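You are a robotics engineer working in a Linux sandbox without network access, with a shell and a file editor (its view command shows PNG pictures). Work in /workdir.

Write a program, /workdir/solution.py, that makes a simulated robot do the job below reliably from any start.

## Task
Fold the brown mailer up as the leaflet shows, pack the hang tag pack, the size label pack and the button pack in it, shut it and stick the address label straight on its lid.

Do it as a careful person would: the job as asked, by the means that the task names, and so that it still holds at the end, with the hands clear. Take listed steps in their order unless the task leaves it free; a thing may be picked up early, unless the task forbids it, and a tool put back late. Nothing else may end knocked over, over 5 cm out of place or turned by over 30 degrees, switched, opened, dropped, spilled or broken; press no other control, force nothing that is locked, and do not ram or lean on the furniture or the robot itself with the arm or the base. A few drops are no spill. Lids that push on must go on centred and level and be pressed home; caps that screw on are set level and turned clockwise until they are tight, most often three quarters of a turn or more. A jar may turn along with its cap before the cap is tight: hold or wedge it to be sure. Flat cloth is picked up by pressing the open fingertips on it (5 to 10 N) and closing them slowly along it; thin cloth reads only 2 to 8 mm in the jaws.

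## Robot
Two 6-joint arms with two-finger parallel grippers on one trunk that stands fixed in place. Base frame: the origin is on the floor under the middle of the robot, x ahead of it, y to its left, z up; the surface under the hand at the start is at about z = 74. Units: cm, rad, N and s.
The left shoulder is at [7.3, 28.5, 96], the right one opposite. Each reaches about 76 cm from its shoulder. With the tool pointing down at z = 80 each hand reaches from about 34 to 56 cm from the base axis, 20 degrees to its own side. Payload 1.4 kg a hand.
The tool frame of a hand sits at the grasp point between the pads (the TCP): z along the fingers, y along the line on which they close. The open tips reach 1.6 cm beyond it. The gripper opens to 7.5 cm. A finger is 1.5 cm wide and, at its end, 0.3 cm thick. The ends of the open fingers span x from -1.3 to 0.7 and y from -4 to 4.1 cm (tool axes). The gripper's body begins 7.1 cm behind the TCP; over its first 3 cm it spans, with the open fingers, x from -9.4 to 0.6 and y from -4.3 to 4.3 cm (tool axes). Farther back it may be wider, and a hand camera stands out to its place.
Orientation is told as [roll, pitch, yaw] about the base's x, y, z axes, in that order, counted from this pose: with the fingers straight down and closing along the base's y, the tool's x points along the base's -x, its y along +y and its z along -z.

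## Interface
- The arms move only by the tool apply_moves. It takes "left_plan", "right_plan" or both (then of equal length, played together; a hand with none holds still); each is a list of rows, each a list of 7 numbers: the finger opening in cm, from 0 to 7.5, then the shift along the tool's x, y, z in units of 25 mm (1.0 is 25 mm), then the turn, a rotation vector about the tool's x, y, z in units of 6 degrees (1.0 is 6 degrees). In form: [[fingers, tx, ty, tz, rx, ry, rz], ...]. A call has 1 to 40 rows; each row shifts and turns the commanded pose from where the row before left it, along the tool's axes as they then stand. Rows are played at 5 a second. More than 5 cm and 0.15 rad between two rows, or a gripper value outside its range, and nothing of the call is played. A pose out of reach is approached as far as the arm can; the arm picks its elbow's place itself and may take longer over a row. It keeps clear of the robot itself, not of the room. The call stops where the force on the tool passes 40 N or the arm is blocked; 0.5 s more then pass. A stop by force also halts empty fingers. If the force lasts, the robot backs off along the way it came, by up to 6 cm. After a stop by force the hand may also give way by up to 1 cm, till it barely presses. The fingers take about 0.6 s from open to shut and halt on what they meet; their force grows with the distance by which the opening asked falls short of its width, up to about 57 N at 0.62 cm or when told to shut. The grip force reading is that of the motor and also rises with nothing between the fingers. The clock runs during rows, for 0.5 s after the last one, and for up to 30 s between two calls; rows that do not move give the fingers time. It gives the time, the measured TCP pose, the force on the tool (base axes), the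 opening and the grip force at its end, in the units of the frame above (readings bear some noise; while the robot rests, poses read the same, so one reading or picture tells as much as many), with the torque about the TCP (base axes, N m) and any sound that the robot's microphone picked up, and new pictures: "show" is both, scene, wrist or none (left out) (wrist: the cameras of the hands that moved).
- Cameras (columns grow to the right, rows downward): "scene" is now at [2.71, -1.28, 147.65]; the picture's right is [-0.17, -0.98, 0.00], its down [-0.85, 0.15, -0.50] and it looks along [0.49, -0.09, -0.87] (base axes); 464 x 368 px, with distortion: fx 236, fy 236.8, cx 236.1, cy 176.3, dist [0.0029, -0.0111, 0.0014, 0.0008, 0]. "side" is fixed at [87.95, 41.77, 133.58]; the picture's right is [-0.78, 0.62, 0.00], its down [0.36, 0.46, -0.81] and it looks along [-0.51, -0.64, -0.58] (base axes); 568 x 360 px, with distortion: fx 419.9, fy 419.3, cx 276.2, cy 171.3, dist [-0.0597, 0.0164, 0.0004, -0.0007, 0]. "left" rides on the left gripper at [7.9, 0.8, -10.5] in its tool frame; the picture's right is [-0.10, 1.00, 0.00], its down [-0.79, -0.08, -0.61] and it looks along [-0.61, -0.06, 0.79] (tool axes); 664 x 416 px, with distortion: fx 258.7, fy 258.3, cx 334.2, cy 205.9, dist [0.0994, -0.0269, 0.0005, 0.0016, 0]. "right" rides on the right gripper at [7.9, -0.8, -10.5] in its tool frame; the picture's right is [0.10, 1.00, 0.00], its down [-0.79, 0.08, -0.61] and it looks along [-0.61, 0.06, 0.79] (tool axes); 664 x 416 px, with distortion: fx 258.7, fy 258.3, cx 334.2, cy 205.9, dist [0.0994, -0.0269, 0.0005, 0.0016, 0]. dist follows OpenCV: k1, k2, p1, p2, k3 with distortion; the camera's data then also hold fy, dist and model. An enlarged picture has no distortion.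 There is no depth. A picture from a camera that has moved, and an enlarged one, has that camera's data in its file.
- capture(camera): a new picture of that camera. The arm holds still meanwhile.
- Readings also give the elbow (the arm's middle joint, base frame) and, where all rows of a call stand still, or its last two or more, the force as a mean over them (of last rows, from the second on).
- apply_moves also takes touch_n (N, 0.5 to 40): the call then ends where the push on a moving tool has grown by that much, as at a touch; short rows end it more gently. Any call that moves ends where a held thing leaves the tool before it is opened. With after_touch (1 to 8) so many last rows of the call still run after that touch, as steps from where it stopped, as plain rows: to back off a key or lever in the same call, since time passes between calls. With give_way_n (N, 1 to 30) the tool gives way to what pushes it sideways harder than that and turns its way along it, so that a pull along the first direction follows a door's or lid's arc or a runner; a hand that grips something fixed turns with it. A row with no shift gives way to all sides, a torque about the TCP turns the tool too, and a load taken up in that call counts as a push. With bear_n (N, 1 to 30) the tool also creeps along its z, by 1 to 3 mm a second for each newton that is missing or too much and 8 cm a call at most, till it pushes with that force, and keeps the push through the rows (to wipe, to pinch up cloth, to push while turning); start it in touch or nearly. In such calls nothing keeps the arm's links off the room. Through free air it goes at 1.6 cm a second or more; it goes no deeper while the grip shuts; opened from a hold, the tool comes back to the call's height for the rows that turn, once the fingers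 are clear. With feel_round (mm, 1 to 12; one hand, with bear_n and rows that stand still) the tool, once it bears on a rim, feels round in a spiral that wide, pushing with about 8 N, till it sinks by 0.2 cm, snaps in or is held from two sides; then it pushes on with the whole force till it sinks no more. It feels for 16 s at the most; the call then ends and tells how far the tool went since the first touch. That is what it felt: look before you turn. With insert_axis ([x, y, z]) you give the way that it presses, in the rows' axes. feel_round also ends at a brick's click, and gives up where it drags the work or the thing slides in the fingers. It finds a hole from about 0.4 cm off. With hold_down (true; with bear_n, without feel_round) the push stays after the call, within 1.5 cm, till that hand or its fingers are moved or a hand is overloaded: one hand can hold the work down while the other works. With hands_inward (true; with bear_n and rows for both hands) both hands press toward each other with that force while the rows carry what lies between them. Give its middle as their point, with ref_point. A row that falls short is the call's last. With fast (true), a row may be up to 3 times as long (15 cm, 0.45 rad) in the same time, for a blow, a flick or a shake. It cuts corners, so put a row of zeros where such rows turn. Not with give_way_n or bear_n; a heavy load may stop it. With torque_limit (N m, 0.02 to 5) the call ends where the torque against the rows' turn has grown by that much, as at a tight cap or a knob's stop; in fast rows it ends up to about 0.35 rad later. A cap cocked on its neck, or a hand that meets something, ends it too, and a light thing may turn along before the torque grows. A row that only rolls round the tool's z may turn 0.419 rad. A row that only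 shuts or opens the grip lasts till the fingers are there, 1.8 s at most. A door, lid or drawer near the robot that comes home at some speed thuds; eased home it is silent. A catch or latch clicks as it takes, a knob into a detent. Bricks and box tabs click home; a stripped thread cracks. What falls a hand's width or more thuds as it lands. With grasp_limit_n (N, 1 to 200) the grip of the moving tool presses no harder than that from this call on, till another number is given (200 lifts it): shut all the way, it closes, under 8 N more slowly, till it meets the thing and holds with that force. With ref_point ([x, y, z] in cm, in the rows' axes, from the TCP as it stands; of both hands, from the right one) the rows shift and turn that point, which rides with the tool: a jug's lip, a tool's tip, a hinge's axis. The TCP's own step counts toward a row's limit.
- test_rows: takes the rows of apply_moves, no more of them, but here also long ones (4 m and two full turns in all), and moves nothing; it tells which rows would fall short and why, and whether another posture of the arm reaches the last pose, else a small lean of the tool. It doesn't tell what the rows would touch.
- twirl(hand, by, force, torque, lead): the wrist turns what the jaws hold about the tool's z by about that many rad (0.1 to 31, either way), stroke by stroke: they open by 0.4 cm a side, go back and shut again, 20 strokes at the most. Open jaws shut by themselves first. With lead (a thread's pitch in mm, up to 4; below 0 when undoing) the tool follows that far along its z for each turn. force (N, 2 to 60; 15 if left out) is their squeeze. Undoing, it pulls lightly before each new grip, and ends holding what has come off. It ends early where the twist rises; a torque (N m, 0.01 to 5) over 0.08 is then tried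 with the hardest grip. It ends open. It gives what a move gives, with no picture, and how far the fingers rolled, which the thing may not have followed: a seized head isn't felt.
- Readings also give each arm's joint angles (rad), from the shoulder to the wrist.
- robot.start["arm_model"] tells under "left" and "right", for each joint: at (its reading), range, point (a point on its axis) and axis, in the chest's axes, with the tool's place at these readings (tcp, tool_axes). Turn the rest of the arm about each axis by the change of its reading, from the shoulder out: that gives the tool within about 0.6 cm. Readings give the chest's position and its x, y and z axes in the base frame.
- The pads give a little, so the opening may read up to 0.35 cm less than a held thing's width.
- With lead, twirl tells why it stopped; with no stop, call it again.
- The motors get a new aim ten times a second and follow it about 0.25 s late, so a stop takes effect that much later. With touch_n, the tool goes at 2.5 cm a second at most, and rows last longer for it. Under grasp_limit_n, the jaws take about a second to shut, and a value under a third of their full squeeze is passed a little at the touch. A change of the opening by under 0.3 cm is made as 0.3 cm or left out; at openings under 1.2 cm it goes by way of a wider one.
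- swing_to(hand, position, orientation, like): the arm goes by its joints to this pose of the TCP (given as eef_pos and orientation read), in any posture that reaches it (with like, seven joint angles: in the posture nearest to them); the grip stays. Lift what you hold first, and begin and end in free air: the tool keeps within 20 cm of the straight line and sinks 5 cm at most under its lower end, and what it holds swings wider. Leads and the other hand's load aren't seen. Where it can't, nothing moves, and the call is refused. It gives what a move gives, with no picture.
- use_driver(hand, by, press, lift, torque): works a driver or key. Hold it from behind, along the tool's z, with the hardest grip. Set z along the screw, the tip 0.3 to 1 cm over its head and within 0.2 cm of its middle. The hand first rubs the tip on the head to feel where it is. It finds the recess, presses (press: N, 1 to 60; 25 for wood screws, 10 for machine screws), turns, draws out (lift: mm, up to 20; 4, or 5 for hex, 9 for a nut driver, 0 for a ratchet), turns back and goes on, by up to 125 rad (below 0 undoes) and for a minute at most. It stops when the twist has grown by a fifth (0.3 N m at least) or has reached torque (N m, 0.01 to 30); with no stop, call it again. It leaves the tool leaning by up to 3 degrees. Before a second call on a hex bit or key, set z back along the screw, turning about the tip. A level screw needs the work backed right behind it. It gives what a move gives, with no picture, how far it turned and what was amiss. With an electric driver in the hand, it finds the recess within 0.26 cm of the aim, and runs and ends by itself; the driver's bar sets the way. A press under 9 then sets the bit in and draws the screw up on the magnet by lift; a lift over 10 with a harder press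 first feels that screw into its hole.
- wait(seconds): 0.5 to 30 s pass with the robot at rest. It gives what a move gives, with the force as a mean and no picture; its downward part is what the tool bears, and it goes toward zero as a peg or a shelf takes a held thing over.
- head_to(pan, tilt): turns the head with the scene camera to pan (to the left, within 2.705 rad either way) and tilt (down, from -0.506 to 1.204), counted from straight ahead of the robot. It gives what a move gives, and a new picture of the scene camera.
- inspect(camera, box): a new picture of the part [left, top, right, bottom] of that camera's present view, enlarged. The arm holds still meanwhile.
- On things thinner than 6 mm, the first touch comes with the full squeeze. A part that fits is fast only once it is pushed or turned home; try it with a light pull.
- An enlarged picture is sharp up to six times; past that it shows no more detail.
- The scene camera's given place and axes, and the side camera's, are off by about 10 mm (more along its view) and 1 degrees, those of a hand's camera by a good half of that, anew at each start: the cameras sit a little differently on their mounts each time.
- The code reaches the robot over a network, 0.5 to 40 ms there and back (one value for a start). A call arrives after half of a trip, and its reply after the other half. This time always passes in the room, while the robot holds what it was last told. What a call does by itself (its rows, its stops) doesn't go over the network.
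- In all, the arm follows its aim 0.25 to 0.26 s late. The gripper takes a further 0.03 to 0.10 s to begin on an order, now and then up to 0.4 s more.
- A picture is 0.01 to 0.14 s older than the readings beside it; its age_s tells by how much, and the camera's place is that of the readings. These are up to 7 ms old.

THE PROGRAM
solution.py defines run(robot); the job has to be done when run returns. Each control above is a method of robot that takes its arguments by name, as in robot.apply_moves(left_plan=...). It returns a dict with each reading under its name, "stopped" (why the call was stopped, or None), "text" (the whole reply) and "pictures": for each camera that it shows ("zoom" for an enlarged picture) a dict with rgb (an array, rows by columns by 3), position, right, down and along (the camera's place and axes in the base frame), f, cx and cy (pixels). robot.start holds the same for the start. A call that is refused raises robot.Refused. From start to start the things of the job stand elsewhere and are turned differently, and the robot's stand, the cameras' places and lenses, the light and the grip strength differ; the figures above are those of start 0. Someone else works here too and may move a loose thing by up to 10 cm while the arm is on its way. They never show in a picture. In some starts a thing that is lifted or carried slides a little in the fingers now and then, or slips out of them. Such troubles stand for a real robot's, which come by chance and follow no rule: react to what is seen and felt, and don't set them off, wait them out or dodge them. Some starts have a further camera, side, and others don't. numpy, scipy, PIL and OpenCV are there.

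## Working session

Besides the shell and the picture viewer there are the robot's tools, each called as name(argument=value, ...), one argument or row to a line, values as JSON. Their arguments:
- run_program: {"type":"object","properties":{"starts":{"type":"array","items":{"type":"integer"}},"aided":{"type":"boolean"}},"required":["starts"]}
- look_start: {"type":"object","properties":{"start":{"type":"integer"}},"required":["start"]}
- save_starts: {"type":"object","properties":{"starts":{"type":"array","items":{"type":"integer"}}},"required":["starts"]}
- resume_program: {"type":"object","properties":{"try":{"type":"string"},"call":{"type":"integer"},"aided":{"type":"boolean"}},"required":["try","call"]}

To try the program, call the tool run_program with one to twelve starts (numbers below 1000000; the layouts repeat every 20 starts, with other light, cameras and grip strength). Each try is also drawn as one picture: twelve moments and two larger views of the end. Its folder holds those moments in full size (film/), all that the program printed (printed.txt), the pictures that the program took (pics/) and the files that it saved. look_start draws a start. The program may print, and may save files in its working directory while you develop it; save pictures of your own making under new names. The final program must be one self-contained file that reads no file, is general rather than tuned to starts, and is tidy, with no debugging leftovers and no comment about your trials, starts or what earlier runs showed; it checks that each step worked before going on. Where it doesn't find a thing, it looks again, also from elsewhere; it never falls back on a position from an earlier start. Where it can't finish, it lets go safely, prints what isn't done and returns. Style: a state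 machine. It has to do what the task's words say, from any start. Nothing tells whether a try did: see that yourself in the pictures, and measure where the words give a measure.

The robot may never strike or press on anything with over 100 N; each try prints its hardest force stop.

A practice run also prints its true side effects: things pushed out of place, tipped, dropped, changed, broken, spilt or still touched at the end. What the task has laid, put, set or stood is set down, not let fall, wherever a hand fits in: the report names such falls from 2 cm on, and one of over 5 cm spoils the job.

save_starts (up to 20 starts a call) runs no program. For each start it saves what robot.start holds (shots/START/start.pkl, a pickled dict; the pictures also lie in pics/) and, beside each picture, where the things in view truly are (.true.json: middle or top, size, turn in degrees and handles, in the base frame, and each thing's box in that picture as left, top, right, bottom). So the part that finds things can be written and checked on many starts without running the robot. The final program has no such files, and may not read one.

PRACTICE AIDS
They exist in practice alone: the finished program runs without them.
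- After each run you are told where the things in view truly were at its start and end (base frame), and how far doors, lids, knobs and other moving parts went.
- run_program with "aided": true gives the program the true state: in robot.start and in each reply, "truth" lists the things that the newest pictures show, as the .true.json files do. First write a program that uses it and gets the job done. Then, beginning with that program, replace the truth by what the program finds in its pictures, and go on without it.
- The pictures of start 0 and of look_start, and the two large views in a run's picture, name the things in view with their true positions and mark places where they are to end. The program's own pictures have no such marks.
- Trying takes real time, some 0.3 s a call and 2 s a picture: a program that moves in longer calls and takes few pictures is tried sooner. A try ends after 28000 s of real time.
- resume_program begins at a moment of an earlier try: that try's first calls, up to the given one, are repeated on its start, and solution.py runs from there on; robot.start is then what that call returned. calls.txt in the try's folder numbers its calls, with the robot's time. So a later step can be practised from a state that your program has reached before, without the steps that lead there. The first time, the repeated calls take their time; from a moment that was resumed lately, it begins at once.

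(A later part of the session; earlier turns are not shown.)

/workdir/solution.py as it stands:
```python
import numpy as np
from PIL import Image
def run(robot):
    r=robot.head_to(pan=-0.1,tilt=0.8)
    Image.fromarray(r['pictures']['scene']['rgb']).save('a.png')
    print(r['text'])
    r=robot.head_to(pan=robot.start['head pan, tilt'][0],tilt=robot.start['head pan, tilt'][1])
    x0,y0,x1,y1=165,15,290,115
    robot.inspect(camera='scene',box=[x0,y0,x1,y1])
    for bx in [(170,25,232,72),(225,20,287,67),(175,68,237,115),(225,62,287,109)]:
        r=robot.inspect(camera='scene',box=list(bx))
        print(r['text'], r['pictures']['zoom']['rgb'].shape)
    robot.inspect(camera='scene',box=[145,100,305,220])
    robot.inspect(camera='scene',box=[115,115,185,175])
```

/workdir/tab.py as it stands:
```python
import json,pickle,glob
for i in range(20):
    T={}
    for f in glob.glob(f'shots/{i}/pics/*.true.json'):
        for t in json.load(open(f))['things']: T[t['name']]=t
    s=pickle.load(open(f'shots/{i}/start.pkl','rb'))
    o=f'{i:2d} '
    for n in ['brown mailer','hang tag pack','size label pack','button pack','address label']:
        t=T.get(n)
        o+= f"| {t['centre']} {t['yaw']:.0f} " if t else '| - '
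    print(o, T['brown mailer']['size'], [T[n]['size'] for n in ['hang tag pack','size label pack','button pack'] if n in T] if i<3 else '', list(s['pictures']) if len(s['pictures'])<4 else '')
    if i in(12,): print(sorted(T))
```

run_program(
  starts=[12],
)

```text
start 12: the program ran to its end; ended at 3 s after 9 calls; force stops 0; side effects: none; picture: runs/002_start12/film.png
truly, at the start (base frame, cm): brown mailer middle [43.3, 2.2, 74.1], turned -95.0 degrees; hang tag pack middle [50.1, -26.4, 74.8], turned -69.0 degrees; brown mailer inside top [43.7, 2.2, 74.3], turned -95.0 degrees; size label pack middle [59.8, -18.9, 74.8], turned 42.0 degrees; button pack middle [30.1, -30.5, 74.8], turned -67.0 degrees; address label middle [50.5, 25.9, 81.5], turned -54.0 degrees; yellow t-shirt middle [36.0, 52.3, 76.6], its own corners (two of the hem, then the upper outer ends) [[41.6, 56.8, 76.0], [41.3, 53.6, 74.5], [35.7, 55.1, 74.5], [41.4, 41.9, 74.5]], the middle of its top edge [32.6, 50.7, 74.8], 23% lying open; brown mailer right inner wall middle [41.8, -16.7, 74.1], turned to 0.0 degrees (shut 90.0, open 0.0); brown mailer right wall top middle [42.0, -13.2, 74.1], turned to 0.0 degrees (shut 90.0, open 0.0); brown mailer right front ear middle [33.8, -8.1, 74.1], turned to -0.0 degrees (shut 90.0, open 0.0); brown mailer right outer wall middle [42.3, -9.8, 74.1], turned to -0.0 degrees (shut 90.0, open 0.0); shirt tray middle [47.0, 51.5, 76.0], turned -90.0 degrees; brown mailer right back ear middle [51.0, -9.5, 74.1], turned to 0.0 degrees (shut 90.0, open 0.0); brown mailer front wall middle [34.5, 2.9, 74.1], turned to 0.0 degrees (shut 90.0, open 0.0); label feeder middle [54.0, 28.5, 77.7], turned -54.0 degrees; brown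 mailer left inner wall middle [44.8, 21.1, 74.1], turned to 0.0 degrees (shut 90.0, open 0.0)
truly, at the end (base frame, cm): brown mailer middle [43.3, 2.2, 74.1], turned -95.0 degrees; hang tag pack middle [50.1, -26.4, 74.8], turned -69.0 degrees; brown mailer inside top [43.7, 2.2, 74.3], turned -95.0 degrees; size label pack middle [59.8, -18.9, 74.8], turned 42.0 degrees; button pack middle [30.1, -30.5, 74.8], turned -67.0 degrees; address label middle [50.5, 25.9, 81.5], turned -54.0 degrees; yellow t-shirt middle [36.0, 52.3, 76.6], its own corners (two of the hem, then the upper outer ends) [[41.6, 56.8, 76.0], [41.3, 53.6, 74.5], [35.7, 55.1, 74.5], [41.4, 41.9, 74.5]], the middle of its top edge [32.6, 50.7, 74.8], 23% lying open; brown mailer right inner wall middle [41.8, -16.7, 74.1], turned to 0.0 degrees (shut 90.0, open 0.0); brown mailer right wall top middle [42.0, -13.2, 74.1], turned to 0.0 degrees (shut 90.0, open 0.0); brown mailer right front ear middle [33.8, -8.1, 74.1], turned to -0.0 degrees (shut 90.0, open 0.0); brown mailer right outer wall middle [42.3, -9.8, 74.1], turned to -0.0 degrees (shut 90.0, open 0.0); shirt tray middle [47.0, 51.5, 76.0], turned -90.0 degrees; brown mailer right back ear middle [51.0, -9.5, 74.1], turned to 0.0 degrees (shut 90.0, open 0.0); brown mailer front wall middle [34.5, 2.9, 74.1], turned to 0.0 degrees (shut 90.0, open 0.0); label feeder middle [54.0, 28.5, 77.7], turned -54.0 degrees; brown mailer left inner wall middle [44.8, 21.1, 74.1], turned to 0.0 degrees (shut 90.0, open 0.0)
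truly, parts that move: brown mailer right inner wall turns from 90 (shut) to 0 (open) degrees: 0 at the start, 0 to 0 on the way, 0 at the end; brown mailer right wall top turns from 90 (shut) to 0 (open) degrees: 0 at the start, 0 to 0 on the way, 0 at the end; brown mailer right front ear turns from 90 (shut) to 0 (open) degrees: -0 at the start, -0 to -0 on the way, -0 at the end; brown mailer right outer wall turns from 90 (shut) to 0 (open) degrees: -0 at the start, -0 to -0 on the way, -0 at the end; brown mailer right back ear turns from 90 (shut) to 0 (open) degrees: 0 at the start, 0 to 0 on the way, 0 at the end; brown mailer front wall turns from 90 (shut) to 0 (open) degrees: 0 at the start, 0 to 0 on the way, 0 at the end; brown mailer left inner wall turns from 90 (shut) to 0 (open) degrees: 0 at the start, 0 to 0 on the way, 0 at the end
time_s: 1.2
left_eef_pos: [28.06, 43.39, 95.47]
left_orientation: [0.014, 0.0, 0.002]
left_contact_force: [-0.1, -0.1, -0.2]
left_wrist_torque: [0.01, -0.02, 0.0]
left_grip_width: 7.5
left_grasp_force: 0.1
left_joint angles: [-0.463, 0.093, 0.0, 1.831, 1.213, 1.583, -0.461]
left_elbow: [9.99, 32.0, 122.31]
right_eef_pos: [33.2, -21.35, 97.54]
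right_orientation: [0.005, 0.002, -0.003]
right_contact_force: [-0.7, -0.5, -0.2]
right_wrist_torque: [0.0, 0.01, 0.02]
right_grip_width: 7.5
right_grasp_force: 0.0
right_joint angles: [0.264, 0.213, 0.0, 1.609, 1.321, 1.566, 0.267]
right_elbow: [13.3, -27.98, 121.8]
chest position: [0.01, -0.01, 96.0]
chest axes: [[1.0, 0.0, 0.0], [0.0, 1.0, 0.0], [0.0, 0.0, 1.0]]
head pan, tilt: [-0.098, 0.801]
7.44 times; it has an f, cx and cy of its own (374, 464, 3)
7.46 times; it has an f, cx and cy of its own (374, 464, 3)
7.47 times; it has an f, cx and cy of its own (374, 464, 3)
7.48 times; it has an f, cx and cy of its own (374, 464, 3)
```

```bash
cd /workdir; ls -R runs/002_start12 | head -60; cat runs/002_start12/calls.txt; cd runs/002_start12/pics; python3 -c "
import cv2,numpy as np,glob
f=sorted(glob.glob('*zoom*.png')); print(f)
im=[cv2.imread(x) for x in f]
im=[cv2.resize(i,(928,748),interpolation=cv2.INTER_CUBIC) for i in im]
cv2.imwrite('/workdir/v/a.png',np.vstack([np.hstack(im[1:3]),np.hstack(im[3:5])]))
cv2.imwrite('/workdir/v/b.png',np.hstack(im[5:7]))
"
```

```text
runs/002_start12:
a.png
calls.txt
film
film.png
pics
printed.txt
solution.py

runs/002_start12/film:
00_0s.png
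01_0s.png
02_1s.png
03_1s.png
04_1s.png
05_1s.png
06_3s.png
07_3s.png
08_3s.png
09_3s.png
10_3s.png
11_3s.png

runs/002_start12/pics:
000_left.json
000_left.png
000_right.json
000_right.png
000_scene.json
000_scene.png
000_side.json
000_side.png
001_scene.json
001_scene.png
002_scene.json
002_scene.png
003_zoom.json
003_zoom.png
004_zoom.json
004_zoom.png
005_zoom.json
005_zoom.png
006_zoom.json
006_zoom.png
007_zoom.json
007_zoom.png
008_zoom.json
008_zoom.png
009_zoom.json
009_zoom.png
1 1.2 s head_to
2 2.6 s head_to
3 2.6 s inspect
4 2.6 s inspect
5 2.7 s inspect
6 2.7 s inspect
7 2.7 s inspect
8 2.8 s inspect
9 2.8 s inspect
['003_zoom.png', '004_zoom.png', '005_zoom.png', '006_zoom.png', '007_zoom.png', '008_zoom.png', '009_zoom.png']
```

View /workdir/v/a.png

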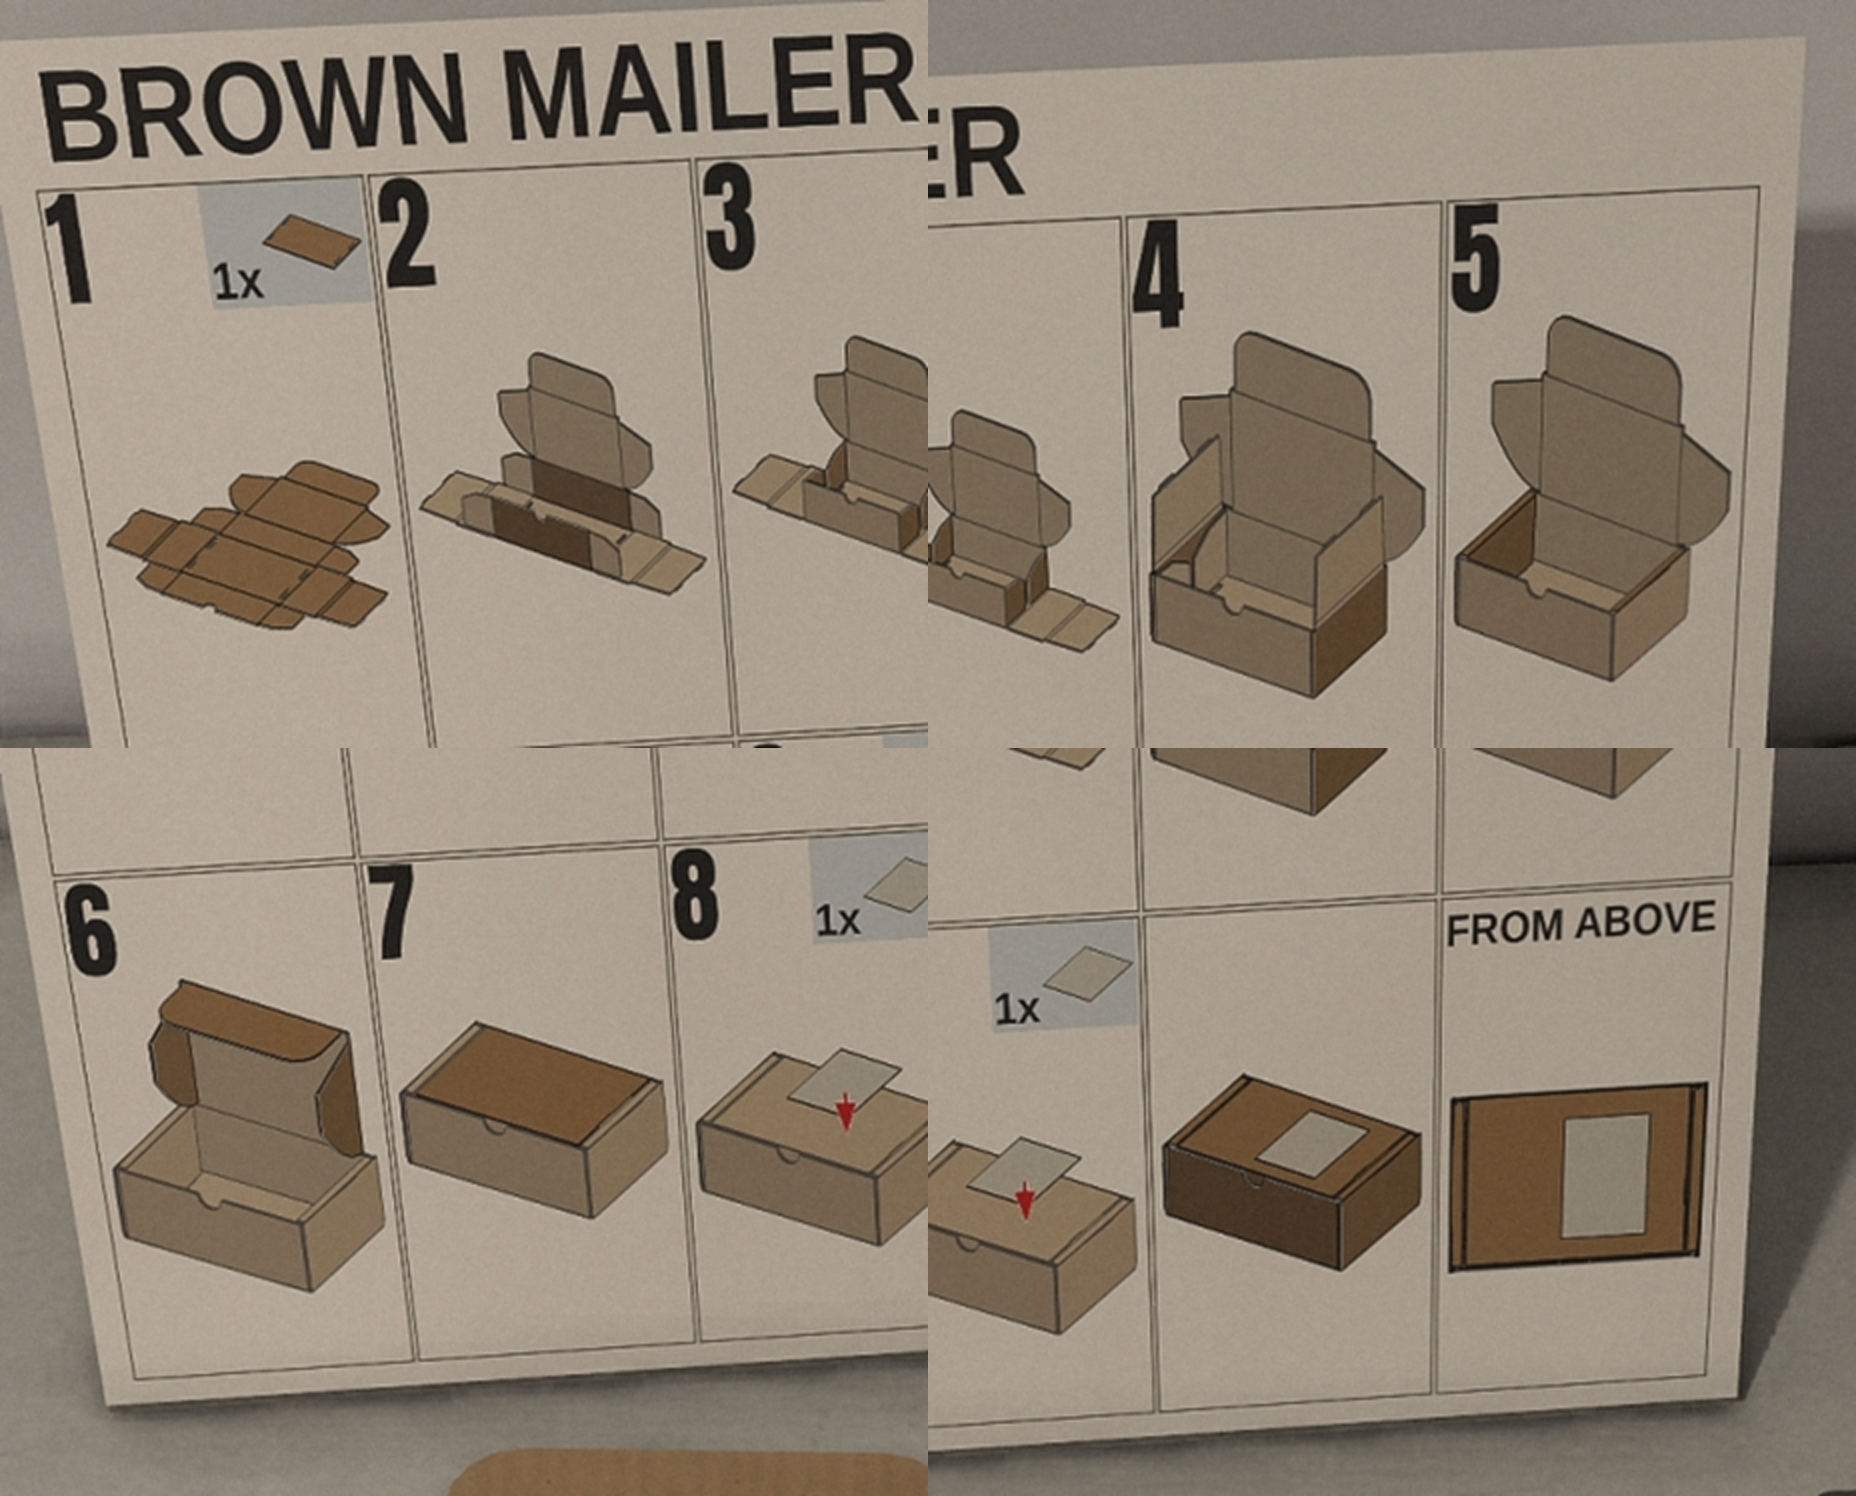

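View /workdir/v/b.png

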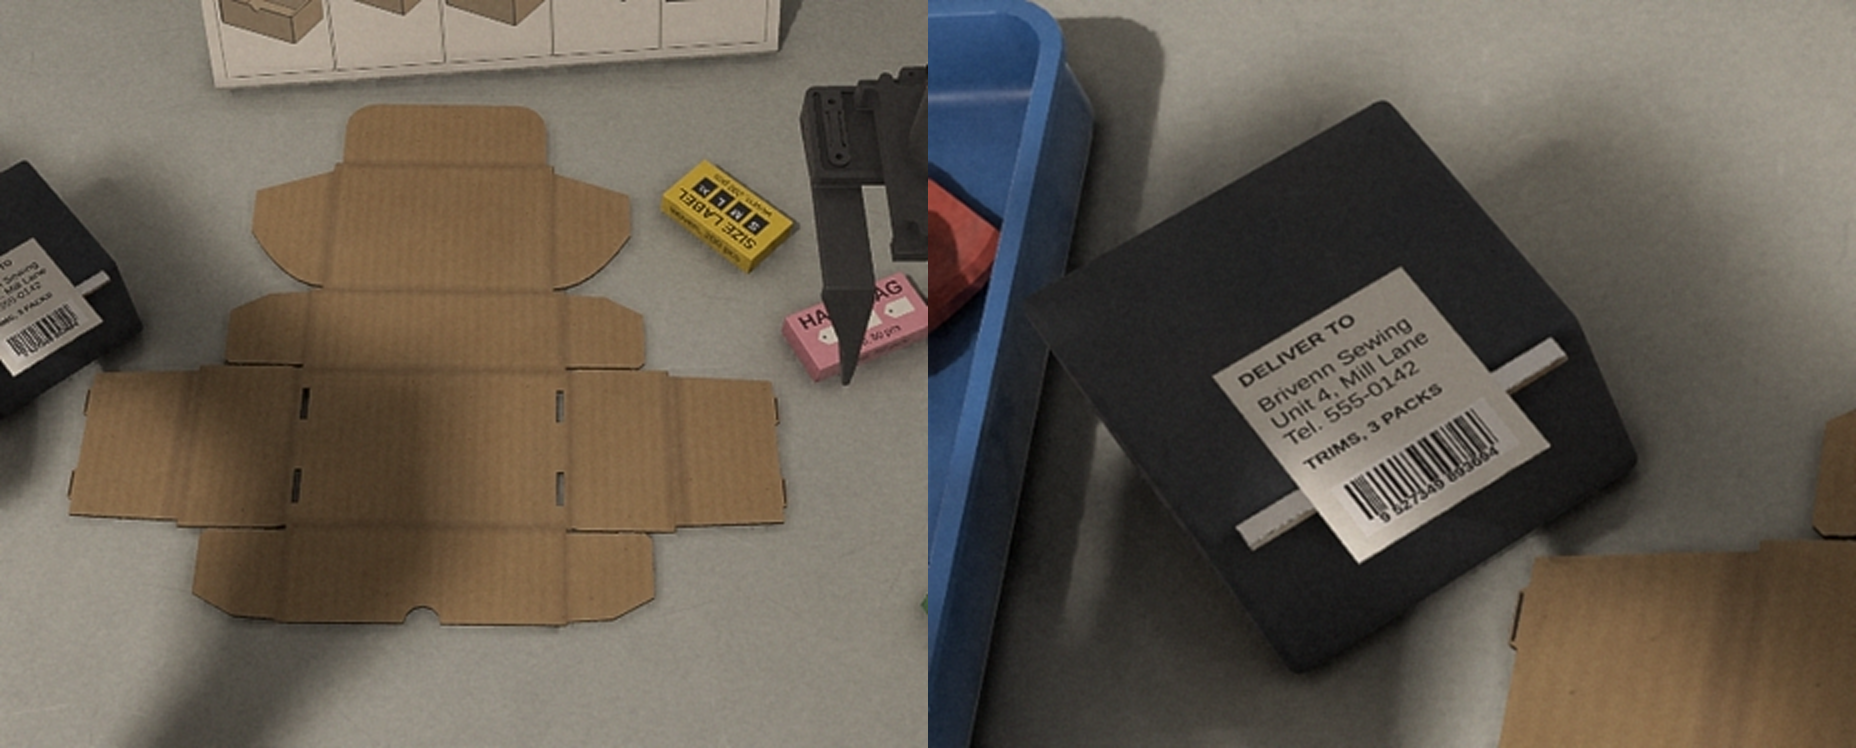

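```bash
cd /workdir
python3 - <<'E'
import json,glob,numpy as np
# geometry in the box frame (u to the back, v to the left)
acc={}
for i in range(20):
    T={}
    for f in glob.glob(f'shots/{i}/pics/*.true.json'):
        for t in json.load(open(f))['things']: T[t['name']]=t
    b=T['brown mailer']; a=np.radians(b['yaw']+90); c=np.array(b['centre'][:2])
    if i==11: print([(k,t.get('centre')) for k,t in T.items()])
    R=np.array([[np.cos(a),np.sin(a)],[-np.sin(a),np.cos(a)]])
    for n,t in T.items():
        if n.startswith('brown mailer ') and 'pivot' in t:
            acc.setdefault(n,[]).append(np.r_[R@(np.array(t['centre'][:2])-c),R@(np.array(t['pivot'][:2])-c),t['pivot'][2],R@(np.array(t.get('handles',[[np.nan]*3])[0][:2])-c),t['shut_open']])
        elif 'pack' not in n and 'mailer' not in n and i in(1,12,16): print(i,{k:v for k,v in t.items() if k!='box'})
np.set_printoptions(precision=2,suppress=True,linewidth=200)
for n,a in sorted(acc.items()): print(n[13:].ljust(20),len(a),np.mean(a,0))
E
```

```text
1 {'name': 'address label', 'centre': [49.5, 27.3, 81.5], 'size': [6.0, 8.0, 0.0], 'yaw': -107.0, 'tilt': 0, 'foot_top_z': [81.5, 81.6]}
[('brown mailer', [51.0, -2.3, 74.1]), ('hang tag pack', [46.2, -30.6, 74.8]), ('brown mailer inside', None), ('size label pack', [64.8, -24.6, 74.8]), ('button pack', [31.5, -25.2, 74.8]), ('address label', [58.3, 26.5, 81.5]), ('brown mailer left lid wing', [33.5, 7.7, 74.1]), ('brown mailer left back ear', [37.1, -0.4, 74.1]), ('brown mailer lid', [42.2, 12.8, 74.1]), ('brown mailer tuck flap', [38.0, 19.9, 74.1]), ('brown mailer back wall', [46.5, 5.3, 74.1]), ('brown mailer left outer wall', [40.7, -8.4, 74.1]), ('brown mailer left wall top', [37.6, -10.1, 74.1]), ('brown mailer left inner wall', [34.7, -11.9, 74.1]), ('brown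 mailer right lid wing', [50.8, 17.9, 74.1]), ('brown mailer right back ear', [56.1, 10.8, 74.1])]
12 {'name': 'address label', 'centre': [50.5, 25.9, 81.5], 'size': [6.0, 8.0, 0.0], 'yaw': -54.0, 'tilt': 0, 'foot_top_z': [81.5, 81.6]}
12 {'name': 'yellow t-shirt', 'centre': [36.0, 52.3, 76.6], 'corners': [[25.3, 54.0, 75.2], [37.9, 41.6, 75.7], [46.7, 46.8, 75.4], [36.1, 61.3, 77.0]], 'top_z': 80.5, 'own_corners': [[41.6, 56.8, 76.0], [41.3, 53.6, 74.5], [35.7, 55.1, 74.5], [41.4, 41.9, 74.5]], 'lies_open': 0.23, 'neck': [32.6, 50.7, 74.8]}
12 {'name': 'shirt tray', 'centre': [47.0, 51.5, 76.0], 'size': [24.4, 45.6, 4.0], 'yaw': -90.0, 'tilt': 0, 'foot_top_z': [74.0, 78.0]}
12 {'name': 'label feeder', 'centre': [54.0, 28.5, 77.7], 'size': [12.0, 11.8, 7.5], 'yaw': -54.0, 'tilt': 0, 'foot_top_z': [74.0, 81.5]}
16 {'name': 'address label', 'centre': [54.8, 28.9, 81.5], 'size': [6.0, 8.0, 0.0], 'yaw': -74.0, 'tilt': 0, 'foot_top_z': [81.5, 81.6]}
16 {'name': 'yellow t-shirt', 'centre': [41.0, 52.3, 76.6], 'corners': [[30.3, 54.0, 75.2], [42.9, 41.6, 75.7], [51.7, 46.8, 75.4], [41.1, 61.3, 77.0]], 'top_z': 80.5, 'own_corners': [[46.6, 56.8, 76.0], [46.3, 53.6, 74.5], [40.7, 55.1, 74.5], [46.4, 41.9, 74.5]], 'lies_open': 0.23, 'neck': [37.6, 50.7, 74.8]}
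16 {'name': 'shirt tray', 'centre': [52.0, 51.5, 76.0], 'size': [24.4, 45.6, 4.0], 'yaw': -90.0, 'tilt': 0, 'foot_top_z': [74.0, 78.0]}
back wall            11 [ 8.83  0.01  5.67 -0.   74.1    nan   nan 90.    0.  ]
front wall           19 [-8.77 -0.02 -5.65 -0.   74.1    nan   nan 90.    0.  ]
left back ear        11 [ 8.7  10.96  8.9   8.45 74.1   8.29 12.89 90.    0.  ]
left front ear       16 [-8.67 10.99 -8.87  8.49 74.1  -8.28 12.93 90.    0.  ]
left inner wall      14 [-0.03 18.9  -0.01 15.8  74.1  -0.01 21.24 90.    0.  ]
left lid wing        2 [17.48 10.12 17.26  7.79 74.1  18.55 12.37 90.    0.  ]
left outer wall      18 [-0.   11.99  0.    8.82 74.1    nan   nan 90.    0.  ]
left wall top        18 [ 0.01 15.48 -0.   15.13 74.1    nan   nan 90.    0.  ]
lid                  2 [17.48  0.05 11.97  0.09 74.1    nan   nan 90.    0.  ]
right back ear       11 [  8.7  -10.99   8.88  -8.49  74.1    8.31 -12.95  90.     0.  ]
right front ear      15 [ -8.68 -11.01  -8.88  -8.51  74.1   -8.29 -12.94  90.     0.  ]
right inner wall     18 [ -0.   -18.93   0.   -15.82  74.1   -0.01 -21.25  90.     0.  ]
right lid wing       3 [ 17.53  -9.94  17.33  -7.56  74.1   18.68 -12.18  90.     0.  ]
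right outer wall     19 [ -0.   -12.01  -0.    -8.86  74.1     nan    nan  90.     0.  ]
right wall top       17 [ -0.   -15.49   0.01 -15.15  74.1     nan    nan  90.     0.  ]
tuck flap            1 [25.73  0.16 22.95  0.15 74.1  27.7   0.17 90.    0.  ]
```

View /workdir/runs/002_start12/film/11_3s.png

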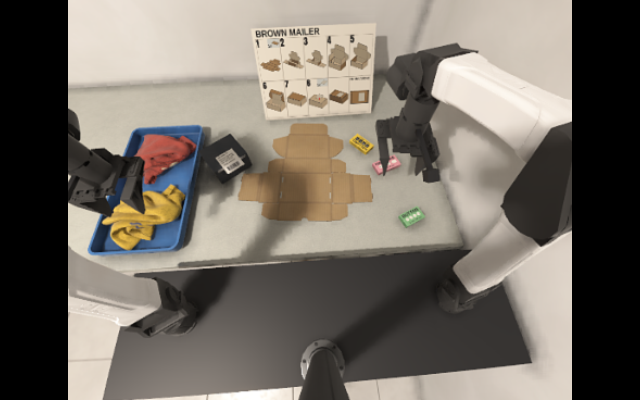

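```bash
cd /workdir
cat > mk.sh <<'E'
#!/bin/bash
cat "$@" > /workdir/solution.py; python3 -m py_compile /workdir/solution.py
E
chmod +x mk.sh
cat > lib.py <<'E'
import numpy as np, cv2, pickle
from scipy.spatial.transform import Rotation as Rot
np.set_printoptions(precision=2,suppress=True,linewidth=200)
R0=np.diag([-1.,1,-1])
def rpy(r,p,y): return Rot.from_euler('xyz',[r,p,y],degrees=True).as_matrix()@R0
def to_rpy(R): return Rot.from_matrix(R@R0).as_euler('xyz',degrees=True)
def rv(v): return Rot.from_rotvec(v).as_matrix()
def logR(R): return Rot.from_matrix(R).as_rotvec()
def unit(v): v=np.asarray(v,float); return v/np.linalg.norm(v)
def A(*x): return np.array(x,float)
def aim(z,y):
    z=unit(z); y=unit(np.asarray(y,float)-z*np.dot(y,z)); return np.c_[np.cross(y,z),y,z]
class Bot:
    def __init__(s,robot):
        s.r=robot; s.last=robot.start; s.log=[]
        s.cmd={h:s.meas(h) for h in('left','right')}
        s.g={h:min(7.5,s.last[h+'_grip_width']) for h in s.cmd}
    def meas(s,h):
        return A(*s.last[h+'_eef_pos']),Rot.from_euler('xyz',s.last[h+'_orientation']).as_matrix()@R0
    def rows(s,tg,step=2.0,turn=0.12):
        # tg: hand -> list of (p,R,g)
        n=len(next(iter(tg.values()))); out={h:[] for h in tg}; cur={h:(*s.cmd[h],s.g[h]) for h in tg}
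        for i in range(n):
            k=1; nx={}
            for h in tg:
                p,R,g=(tuple(tg[h][i])+(None,None))[:3]
                nx[h]=(cur[h][0] if p is None else A(*p),cur[h][1] if R is None else R,cur[h][2] if g is None else g)
                k=max(k,int(np.ceil(np.linalg.norm(nx[h][0]-cur[h][0])/step)),int(np.ceil(np.linalg.norm(logR(cur[h][1].T@nx[h][1]))/turn)))
            for h in tg:
                p0,Ra,_=cur[h]; p,R,g=nx[h]; w=logR(Ra.T@R)/k
                for j in range(k):
                    out[h].append([float(g),*map(float,(Ra@rv(w*j)).T@(p-p0)/k/2.5),*map(float,np.degrees(w)/6)])
                cur[h]=nx[h]
        return out,cur
    def go(s,left=None,right=None,step=2.0,turn=0.12,**kw):
        tg={h:(t if isinstance(t,list) else [t]) for h,t in(('left',left),('right',right)) if t is not None}
        out,cur=s.rows(tg,step,turn); n=len(next(iter(out.values())))
        for i in range(0,n,40):
            s.last=s.r.apply_moves(**{h+'_plan':out[h][i:i+40] for h in out},**kw)
            if s.last['stopped']: break
        for h in tg:
            s.cmd[h]=cur[h][:2] if not s.last['stopped'] else s.meas(h); s.g[h]=cur[h][2]
        return s.last
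    def show(s,tag,*hs):
        for h in hs or('left','right'):
            p,R=s.meas(h); c,Rc=s.cmd[h]
            print(tag,h[0],'p',p,'e',p-c,'er',np.degrees(logR(R@Rc.T)).round(1),'F',A(*s.last[h+'_contact_force']),'g',s.last[h+'_grip_width'],s.last['stopped'] or '')
    def truth(s):
        return {t['name'].replace('brown mailer ',''):t for t in s.last.get('truth',[])}
    def zoom(s,cam,p,rad):
        if not hasattr(s,'pics'): s.pics={}
        if cam!='side' or cam not in s.pics: s.pics[cam]=s.r.capture(camera=cam)['pictures'][cam]
        c=s.pics[cam]; d=A(*p)-c['position']; z=d@c['along']; x=c['cx']+c['f']*(d@c['right'])/z; y=c['cy']+c['f']*(d@c['down'])/z; r=c['f']*rad/z
        H,W=c['rgb'].shape[:2]; rx=r*W/H
        return s.r.inspect(camera=cam,box=[int(max(0,x-rx)),int(max(0,y-r)),int(min(W,x+rx)),int(min(H,y+r))])
E
cat > e1.py <<'E'
def run(robot):
    b=Bot(robot)
    print(robot.start['truth'][:1])
    b.go(left=((30,12,90),rpy(0,0,0),0),right=((30,-12,90),rpy(0,0,0),7.5),show='both'); b.show('a'); print(b.last['text'][-900:])
    b.zoom('side',(30,12,97),13)
    b.go(left=((30,12,90),rpy(0,0,-45),0),right=((30,-12,90),rpy(0,0,45),7.5)); b.show('b')
    b.zoom('side',(30,12,97),13)
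    b.go(left=((30,12,90),rpy(0,0,45),7.5),right=((30,-12,90),rpy(0,0,0),7.5)); b.show('c')
    b.zoom('side',(30,12,97),13)
    b.go(left=((30,12,90),rpy(0,0,45),0),right=((30,-12,90),rpy(0,0,0),7.5)); b.show('c')
    b.zoom('side',(30,12,94),6)
    b.go(left=((30,12,90),rpy(0,0,-45),0)); b.show('c')
    b.zoom('side',(30,12,94),6)
    for d in[(0,0,-5),(0,0,5),(5,0,0),(-5,0,0),(0,5,0),(0,-5,0),(0,0,-.3),(0,0,-.3),(0,0,-.3),(0,0,.3),(0,0,.3),(0,0,.3),(.3,0,0),(.3,0,0),(.3,0,0),(-.3,0,0),(-.3,0,0),(-.3,0,0)]:
        b.go(left=(b.cmd['left'][0]+d,)); b.show(str(d),'left')
    b.go(left=((27,12,79),rpy(0,0,0))); b.show('d','left')
    b.go(left=((27,12,72),),touch_n=4); b.show('e','left'); print(b.last['text'][:400])
    b.go(left=(None,)); b.show('f','left')
    b.go(left=(b.cmd['left'][0]+(0,0,-.5),)); b.show('f','left')
    b.go(left=(b.cmd['left'][0]+(0,0,-.5),)); b.show('f','left')
    b.go(left=(b.cmd['left'][0]+(0,0,-.5),)); b.show('f','left')
    b.zoom('side',(27,12,76),6)
    b.go(left=(b.cmd['left'][0]+(0,0,5),)); b.show('f','left')
    print(robot.test_rows(left_plan=[[0,-10,0,0,0,0,0]])['text'])
E
./mk.sh lib.py e1.py
cat > mon.py <<'E'
import sys,glob,cv2,numpy as np
# mon.py run pattern cols width [i j k...]
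d=sorted(glob.glob(f'/workdir/runs/{sys.argv[1]}*'))[-1]; f=sorted(sum([glob.glob(f'{d}/pics/*{p}*.png') for p in sys.argv[2].split(',')],[]))
cols=int(sys.argv[3]); W=int(sys.argv[4])
if len(sys.argv)>5: f=eval('f['+sys.argv[5]+']') if ':' in sys.argv[5] else [f[int(i)] for i in sys.argv[5:]]
ims=[]
for x in f:
    i=cv2.imread(x); H=int(W*0.66); k=min(W/i.shape[1],H/i.shape[0]); i=cv2.resize(i,None,fx=k,fy=k,interpolation=cv2.INTER_AREA if k<1 else cv2.INTER_CUBIC)
    i=(255*(i/255.)**0.75).astype(np.uint8)
    o=np.zeros((H,W,3),np.uint8); o[:i.shape[0],:i.shape[1]]=i[:H,:W]; cv2.putText(o,x.split('/')[-1][:-4],(3,14),0,.5,(0,0,255),1); ims.append(o)
ims+=[ims[0]*0]*(-len(ims)%cols)
cv2.imwrite('/workdir/v/m.png',np.vstack([np.hstack(ims[r:r+cols]) for r in range(0,len(ims),cols)])); print(d,len(f))
E
```

```text
(no output)
```

run_program(
  starts=[12],
  aided=true,
)

```text
start 12: the program ran to its end; ended at 38 s after 38 calls; force stops 0; side effects: none; picture: runs/003_start12/film.png
truly, at the start (base frame, cm): brown mailer middle [43.3, 2.2, 74.1], turned -95.0 degrees; hang tag pack middle [50.1, -26.4, 74.8], turned -69.0 degrees; brown mailer inside top [43.7, 2.2, 74.3], turned -95.0 degrees; size label pack middle [59.8, -18.9, 74.8], turned 42.0 degrees; button pack middle [30.1, -30.5, 74.8], turned -67.0 degrees; address label middle [50.5, 25.9, 81.5], turned -54.0 degrees; yellow t-shirt middle [36.0, 52.3, 76.6], its own corners (two of the hem, then the upper outer ends) [[41.6, 56.8, 76.0], [41.3, 53.6, 74.5], [35.7, 55.1, 74.5], [41.4, 41.9, 74.5]], the middle of its top edge [32.6, 50.7, 74.8], 23% lying open; brown mailer right inner wall middle [41.8, -16.7, 74.1], turned to 0.0 degrees (shut 90.0, open 0.0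); brown mailer right wall top middle [42.0, -13.2, 74.1], turned to 0.0 degrees (shut 90.0, open 0.0); brown mailer right front ear middle [33.8, -8.1, 74.1], turned to -0.0 degrees (shut 90.0, open 0.0); brown mailer right outer wall middle [42.3, -9.8, 74.1], turned to -0.0 degrees (shut 90.0, open 0.0); shirt tray middle [47.0, 51.5, 76.0], turned -90.0 degrees; brown mailer right back ear middle [51.0, -9.5, 74.1], turned to 0.0 degrees (shut 90.0, open 0.0); brown mailer front wall middle [34.5, 2.9, 74.1], turned to 0.0 degrees (shut 90.0, open 0.0); label feeder middle [54.0, 28.5, 77.7], turned -54.0 degrees; brown mailer left inner wall middle [44.8, 21.1, 74.1], turned to 0.0 degrees (shut 90.0, open 0.0)
truly, at the end (base frame, cm): brown mailer middle [43.3, 2.2, 74.1], turned -95.0 degrees; hang tag pack middle [50.1, -26.4, 74.8], turned -69.0 degrees; brown mailer inside top [43.7, 2.2, 74.3], turned -95.0 degrees; size label pack middle [59.8, -18.9, 74.8], turned 42.0 degrees; button pack middle [30.1, -30.5, 74.8], turned -67.0 degrees; address label middle [50.5, 25.9, 81.5], turned -54.0 degrees; brown mailer left front ear middle [35.5, 13.9, 74.1], turned to -0.0 degrees (shut 90.0, open 0.0); brown mailer front wall middle [34.5, 2.9, 74.1], turned to 0.0 degrees (shut 90.0, open 0.0); brown mailer right front ear middle [33.8, -8.1, 74.1], turned to -0.0 degrees (shut 90.0, open 0.0); brown mailer left outer wall middle [44.3, 14.2, 74.1], turned to -0.0 degrees (shut 90.0, open 0.0); brown mailer left wall top middle [44.5, 17.6, 74.1], turned to 0.0 degrees (shut 90.0, open 0.0); brown mailer right wall top middle [42.0, -13.2, 74.1], turned to 0.0 degrees (shut 90.0, open 0.0); brown mailer right outer wall middle [42.3, -9.8, 74.1], turned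 to -0.0 degrees (shut 90.0, open 0.0); brown mailer right inner wall middle [41.8, -16.7, 74.1], turned to 0.0 degrees (shut 90.0, open 0.0); brown mailer left inner wall middle [44.8, 21.1, 74.1], turned to 0.0 degrees (shut 90.0, open 0.0); brown mailer right back ear middle [51.0, -9.5, 74.1], turned to 0.0 degrees (shut 90.0, open 0.0)
truly, parts that move: brown mailer right inner wall turns from 90 (shut) to 0 (open) degrees: 0 at the start, 0 to 0 on the way, 0 at the end; brown mailer right wall top turns from 90 (shut) to 0 (open) degrees: 0 at the start, 0 to 0 on the way, 0 at the end; brown mailer right front ear turns from 90 (shut) to 0 (open) degrees: -0 at the start, -0 to -0 on the way, -0 at the end; brown mailer right outer wall turns from 90 (shut) to 0 (open) degrees: -0 at the start, -0 to -0 on the way, -0 at the end; brown mailer right back ear turns from 90 (shut) to 0 (open) degrees: 0 at the start, 0 to 0 on the way, 0 at the end; brown mailer front wall turns from 90 (shut) to 0 (open) degrees: 0 at the start, 0 to 0 on the way, 0 at the end; brown mailer left inner wall turns from 90 (shut) to 0 (open) degrees: 0 at the start, 0 to 0 on the way, 0 at the end; brown mailer left front ear turns from 90 (shut) to 0 (open) degrees: -0 at the start, -0 to -0 on the way, -0 at the end
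 [0.4 0.6 0.3] g 0.0 
(0, 0, -0.3) l p [30.07 12.02 89.3 ] e [0.07 0.02 0.2 ] er [-0.3 -0.3 -0.1] F [-0.2  0.7  0.5] g 0.0 
(0, 0, 0.3) l p [29.94 12.13 89.36] e [-0.06  0.13 -0.04] er [ 0.   0.  -0.1] F [-0.1  0.6 -0.1] g 0.0 
(0, 0, 0.3) l p [29.89 12.13 89.53] e [-0.11  0.13 -0.17] er [ 0.   0.2 -0.1] F [ 0.2  0.5 -1.6] g 0.0 
(0, 0, 0.3) l p [29.91 12.15 89.79] e [-0.09  0.15 -0.21] er [ 0.1  0.3 -0.1] F [ 0.5  1.  -0.9] g 0.0 
(0.3, 0, 0) l p [30.2  12.02 90.04] e [-0.1   0.02  0.04] er [-0.1 -0.1 -0. ] F [-2.6  1.2  0.7] g 0.0 
(0.3, 0, 0) l p [30.48 11.91 90.08] e [-0.12 -0.09  0.08] er [-0.2 -0.2 -0. ] F [-0.8  1.   0.1] g 0.0 
(0.3, 0, 0) l p [30.73 11.97 90.  ] e [-0.17 -0.03  0.  ] er [-0.1 -0.1 -0. ] F [-1.1  0.7 -0.9] g 0.0 
(-0.3, 0, 0) l p [30.64 12.02 89.96] e [ 0.04  0.02 -0.04] er [-0.1 -0.1 -0.1] F [ 1.  -0.9  0.4] g 0.0 
(-0.3, 0, 0) l p [30.35 12.01 89.98] e [ 0.05  0.01 -0.02] er [ 0.  0. -0.] F [ 0.2  0.3 -0.8] g 0.0 
(-0.3, 0, 0) l p [30.   11.96 89.99] e [ 0.   -0.04 -0.01] er [ 0.   0.  -0.1] F [ 1.8 -1.4  0.7] g 0.0 
d l p [26.97 12.04 79.09] e [-0.03  0.04  0.09] er [-0.3 -0.3 -0.4] F [-0.4  0.5  1.3] g 0.0 
e l p [26.91 12.12 75.54] e [0. 0. 0.] er [0. 0. 0.] F [-0.3 -0.4  0.5] g 0.0 stopped in row 3 (left hand): the force on the tool changed by as much as was asked; the commanded pose now lies on the row's line, as far along as the tool got
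time_s: 33.7
left_eef_pos: [26.91, 12.12, 75.54]
left_orientation: [-0.003, -0.002, -0.005]
left_contact_force: [-0.3, -0.4, 0.5]
left_wrist_torque: [0.03, 0.03, -0.04]
left_grip_width: 0.0
left_grasp_force: 44.7
left_joint angles: [0.614, 0.51, 0.0, 2.183, 0.447, 1.569, 0.611]
left_elbow: [18.18, 21.4, 119.0]
right_eef_pos: [29.98, -11.91, 89.94]
right_orientation: [-0.003, 0.001, 0.004]
right_co
f l p [26.9  12.12 75.54] e [-0.01  0.    0.  ] er [0. 0. 0.] F [-0.5 -0.5  0.9] g 0.0 
f l p [26.96 12.06 75.47] e [ 0.05 -0.06  0.43] er [-0.1 -0.1 -0. ] F [0.1 0.9 3.1] g 0.0 
f l p [26.98 12.09 75.43] e [ 0.07 -0.03  0.89] er [-0.1  0.   0.1] F [-1.8  0.5  7.7] g 0.0 
f l p [26.94 12.06 75.45] e [ 0.03 -0.06  1.41] er [-0.2  0.1 -0. ] F [-1.4  0.7  9.6] g 0.0 
f l p [26.8  12.   79.02] e [-0.11 -0.12 -0.02] er [-0.1  0.2  0. ] F [ 2.7 -0.3 -1.6] g 0.0 
left hand would fall short: row 1 (row 1: the arm can't take that pose from this posture; short by 0.5 cm and 0.0 rad; no clear posture reaches the last pose from here; it does with the tool turned by [-0.262, 0.0, 0.0] rad about the base axes)
```

```bash
cd /workdir; head -c 3500 runs/003_start12/printed.txt; python3 mon.py 003 zoom 3 560
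```

```text
[{'name': 'brown mailer', 'centre': [43.3, 2.2, 74.1], 'size': [17.6, 11.3, 0.3], 'yaw': -95.0, 'tilt': 0, 'foot_top_z': [74.0, 74.3]}]
a l p [29.87 12.15 90.08] e [-0.13  0.15  0.08] er [-0.4  0.1  0. ] F [-0.9  0.5 -0.9] g 0.0 
a r p [ 30.03 -11.93  90.27] e [0.03 0.07 0.27] er [ 0.4 -0.1  0. ] F [0.7 0.  0.5] g 7.5 
time_s: 3.8
left_eef_pos: [29.87, 12.15, 90.08]
left_orientation: [-0.007, 0.002, 0.0]
left_contact_force: [-0.9, 0.5, -0.9]
left_wrist_torque: [-0.04, 0.01, -0.01]
left_grip_width: 0.0
left_grasp_force: 44.4
left_joint angles: [0.559, 0.278, 0.0, 1.827, 1.035, 1.564, 0.559]
left_elbow: [13.8, 25.09, 121.39]
right_eef_pos: [30.03, -11.93, 90.27]
right_orientation: [0.007, -0.002, 0.0]
right_contact_force: [0.7, 0.0, 0.5]
right_wrist_torque: [0.02, 0.04, 0.01]
right_grip_width: 7.5
right_grasp_force: 0.0
right_joint angles: [0.564, 0.283, 0.0, 1.813, 1.042, 1.566, 0.564]
right_elbow: [13.91, -25.0, 121.37]
left joints allow a turn about the tool's z of: [2.793, -1.396]
right joints allow a turn about the tool's z of: [1.396, -2.793]
chest position: [0.01, -0.01, 96.0]
chest axes: [[1.0, 0.0, 0.0], [0.0, 1.0, 0.0], [0.0, 0.0, 1.0]]
head pan, tilt: [-0.07, 1.091]
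b l p [30.05 12.05 90.01] e [0.05 0.05 0.01] er [-0.1  0.1  0.1] F [ 0.1 -0.2  0. ] g 0.0 
b r p [ 30.03 -12.01  90.07] e [ 0.03 -0.01  0.07] er [-0.  -0.2 -0.2] F [ 0.4 -0.1  0.1] g 7.5 
c l p [29.95 11.97 89.92] e [-0.05 -0.03 -0.08] er [ 0.2  0.2 -0.4] F [ 1.2 -0.7  0.2] g 7.5 
c r p [ 29.94 -11.92  89.94] e [-0.06  0.08 -0.06] er [-0.2  0.2  0.2] F [ 1.3  0.7 -1.5] g 7.5 
c l p [29.97 12.01 89.94] e [-0.03  0.01 -0.06] er [-0.1 -0.1 -0.3] F [ 0.3 -0.8 -0.2] g 0.0 
c r p [ 29.96 -11.92  89.93] e [-0.04  0.08 -0.07] er [-0.2  0.1  0.2] F [-0.5  1.  -1. ] g 7.5 
c l p [29.95 12.02 90.07] e [-0.05  0.02  0.07] er [-0.1 -0.1  0.2] F [ 2.6 -1.6  1. ] g 0.0 
c r p [ 29.97 -11.92  89.93] e [-0.03  0.08 -0.07] er [-0.2  0.1  0.2] F [ 1.   0.3 -0.4] g 7.5 
(0, 0, -5) l p [29.98 11.94 85.22] e [-0.02 -0.06  0.22] er [-0.4 -0.4  0.1] F [-0.3  0.   0.8] g 0.0 
(0, 0, 5) l p [29.91 12.08 89.84] e [-0.09  0.08 -0.16] er [0.1 0.2 0.1] F [ 0.1  0.9 -1.2] g 0.0 
(5, 0, 0) l p [34.83 11.94 90.08] e [-0.17 -0.06  0.08] er [-0.  -0.2 -0. ] F [-2.7  0.8 -0.8] g 0.0 
(-5, 0, 0) l p [29.95 12.11 89.93] e [-0.05  0.11 -0.07] er [ 0.1  0.1 -0.1] F [ 2.3 -0.6  0.2] g 0.0 
(0, 5, 0) l p [30.04 17.05 89.89] e [ 0.04  0.05 -0.11] er [0.1 0.1 0. ] F [1.3 0.  0.7] g 0.0 
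(0, -5, 0) l p [29.97 12.17 90.04] e [-0.03  0.17  0.04] er [-0.2 -0.2 -0.1] F [-0.4  0.3  0.6] g 0.0 
(0, 0, -0.3) l p [30.11 12.12 89.87] e [0.11 0.12 0.17] er [-0.3 -0.3  0. ] F [-1.4  0.9 -0.9] g 0.0 
(0, 0, -0.3) l p [30.07 12.03 89.6 ] e [0.07 0.03 0.2 ] er [-0.3 -0.3 -0.1] F [0.4 0.6 0.3] g 0.0 
(0, 0, -0.3) l p [30.07 12.02 89.3 ] e [0.07 0.02 0.2 ] er [-0.3 -0.3 -0.1] F [-0.2  0.7  0.5] g 0.0 
(0, 0, 0.3) l p [29.94 12.13 89.36] e [-0.06  0.13 -0.04] er [ 0.   0.  -0.1] F [-0.1  0.6 -0.1] g 0.0 
(0, 0, 0.3) l p [29.89 12.13 89.53] e [-0.11  0.13 -0.17] er [ 0.   0.2 -0.1] F [ 0.2  0.5 -1.6] g 0.0 
(0, 0, 0.3) l p [29.91 12.15 89.79] e [-0.09  0.15 -0.21] er [ 0.1  0.3 -0.1] F [ 0.5  1.  -0.9] g 0.0 
(0.3, 0, 0) l p [30.2  12.02 90.04] e [-0.1   0.02  0.04] er [-0.1 -0.1 -0. ] F [-2.6  1.2  0.7] g 0.0 
(0.3, 0, 0) l p [30.48 11.91 90.08] e [-0.12 -0.09  0.08] er [-0.2 -0.2 -0. ] F [-0.8  1.   0.1] g 0.0 
(0.3, 0, 0) l p [30.73 11.97 90.  ] e [-0.17 -0.03  0.  ] er [-0.1 -0.1 -0. ] F [-1.1  0.7 -0.9] g 0.0 
(-0.3, 0, 0)/workdir/runs/003_start12 6
```

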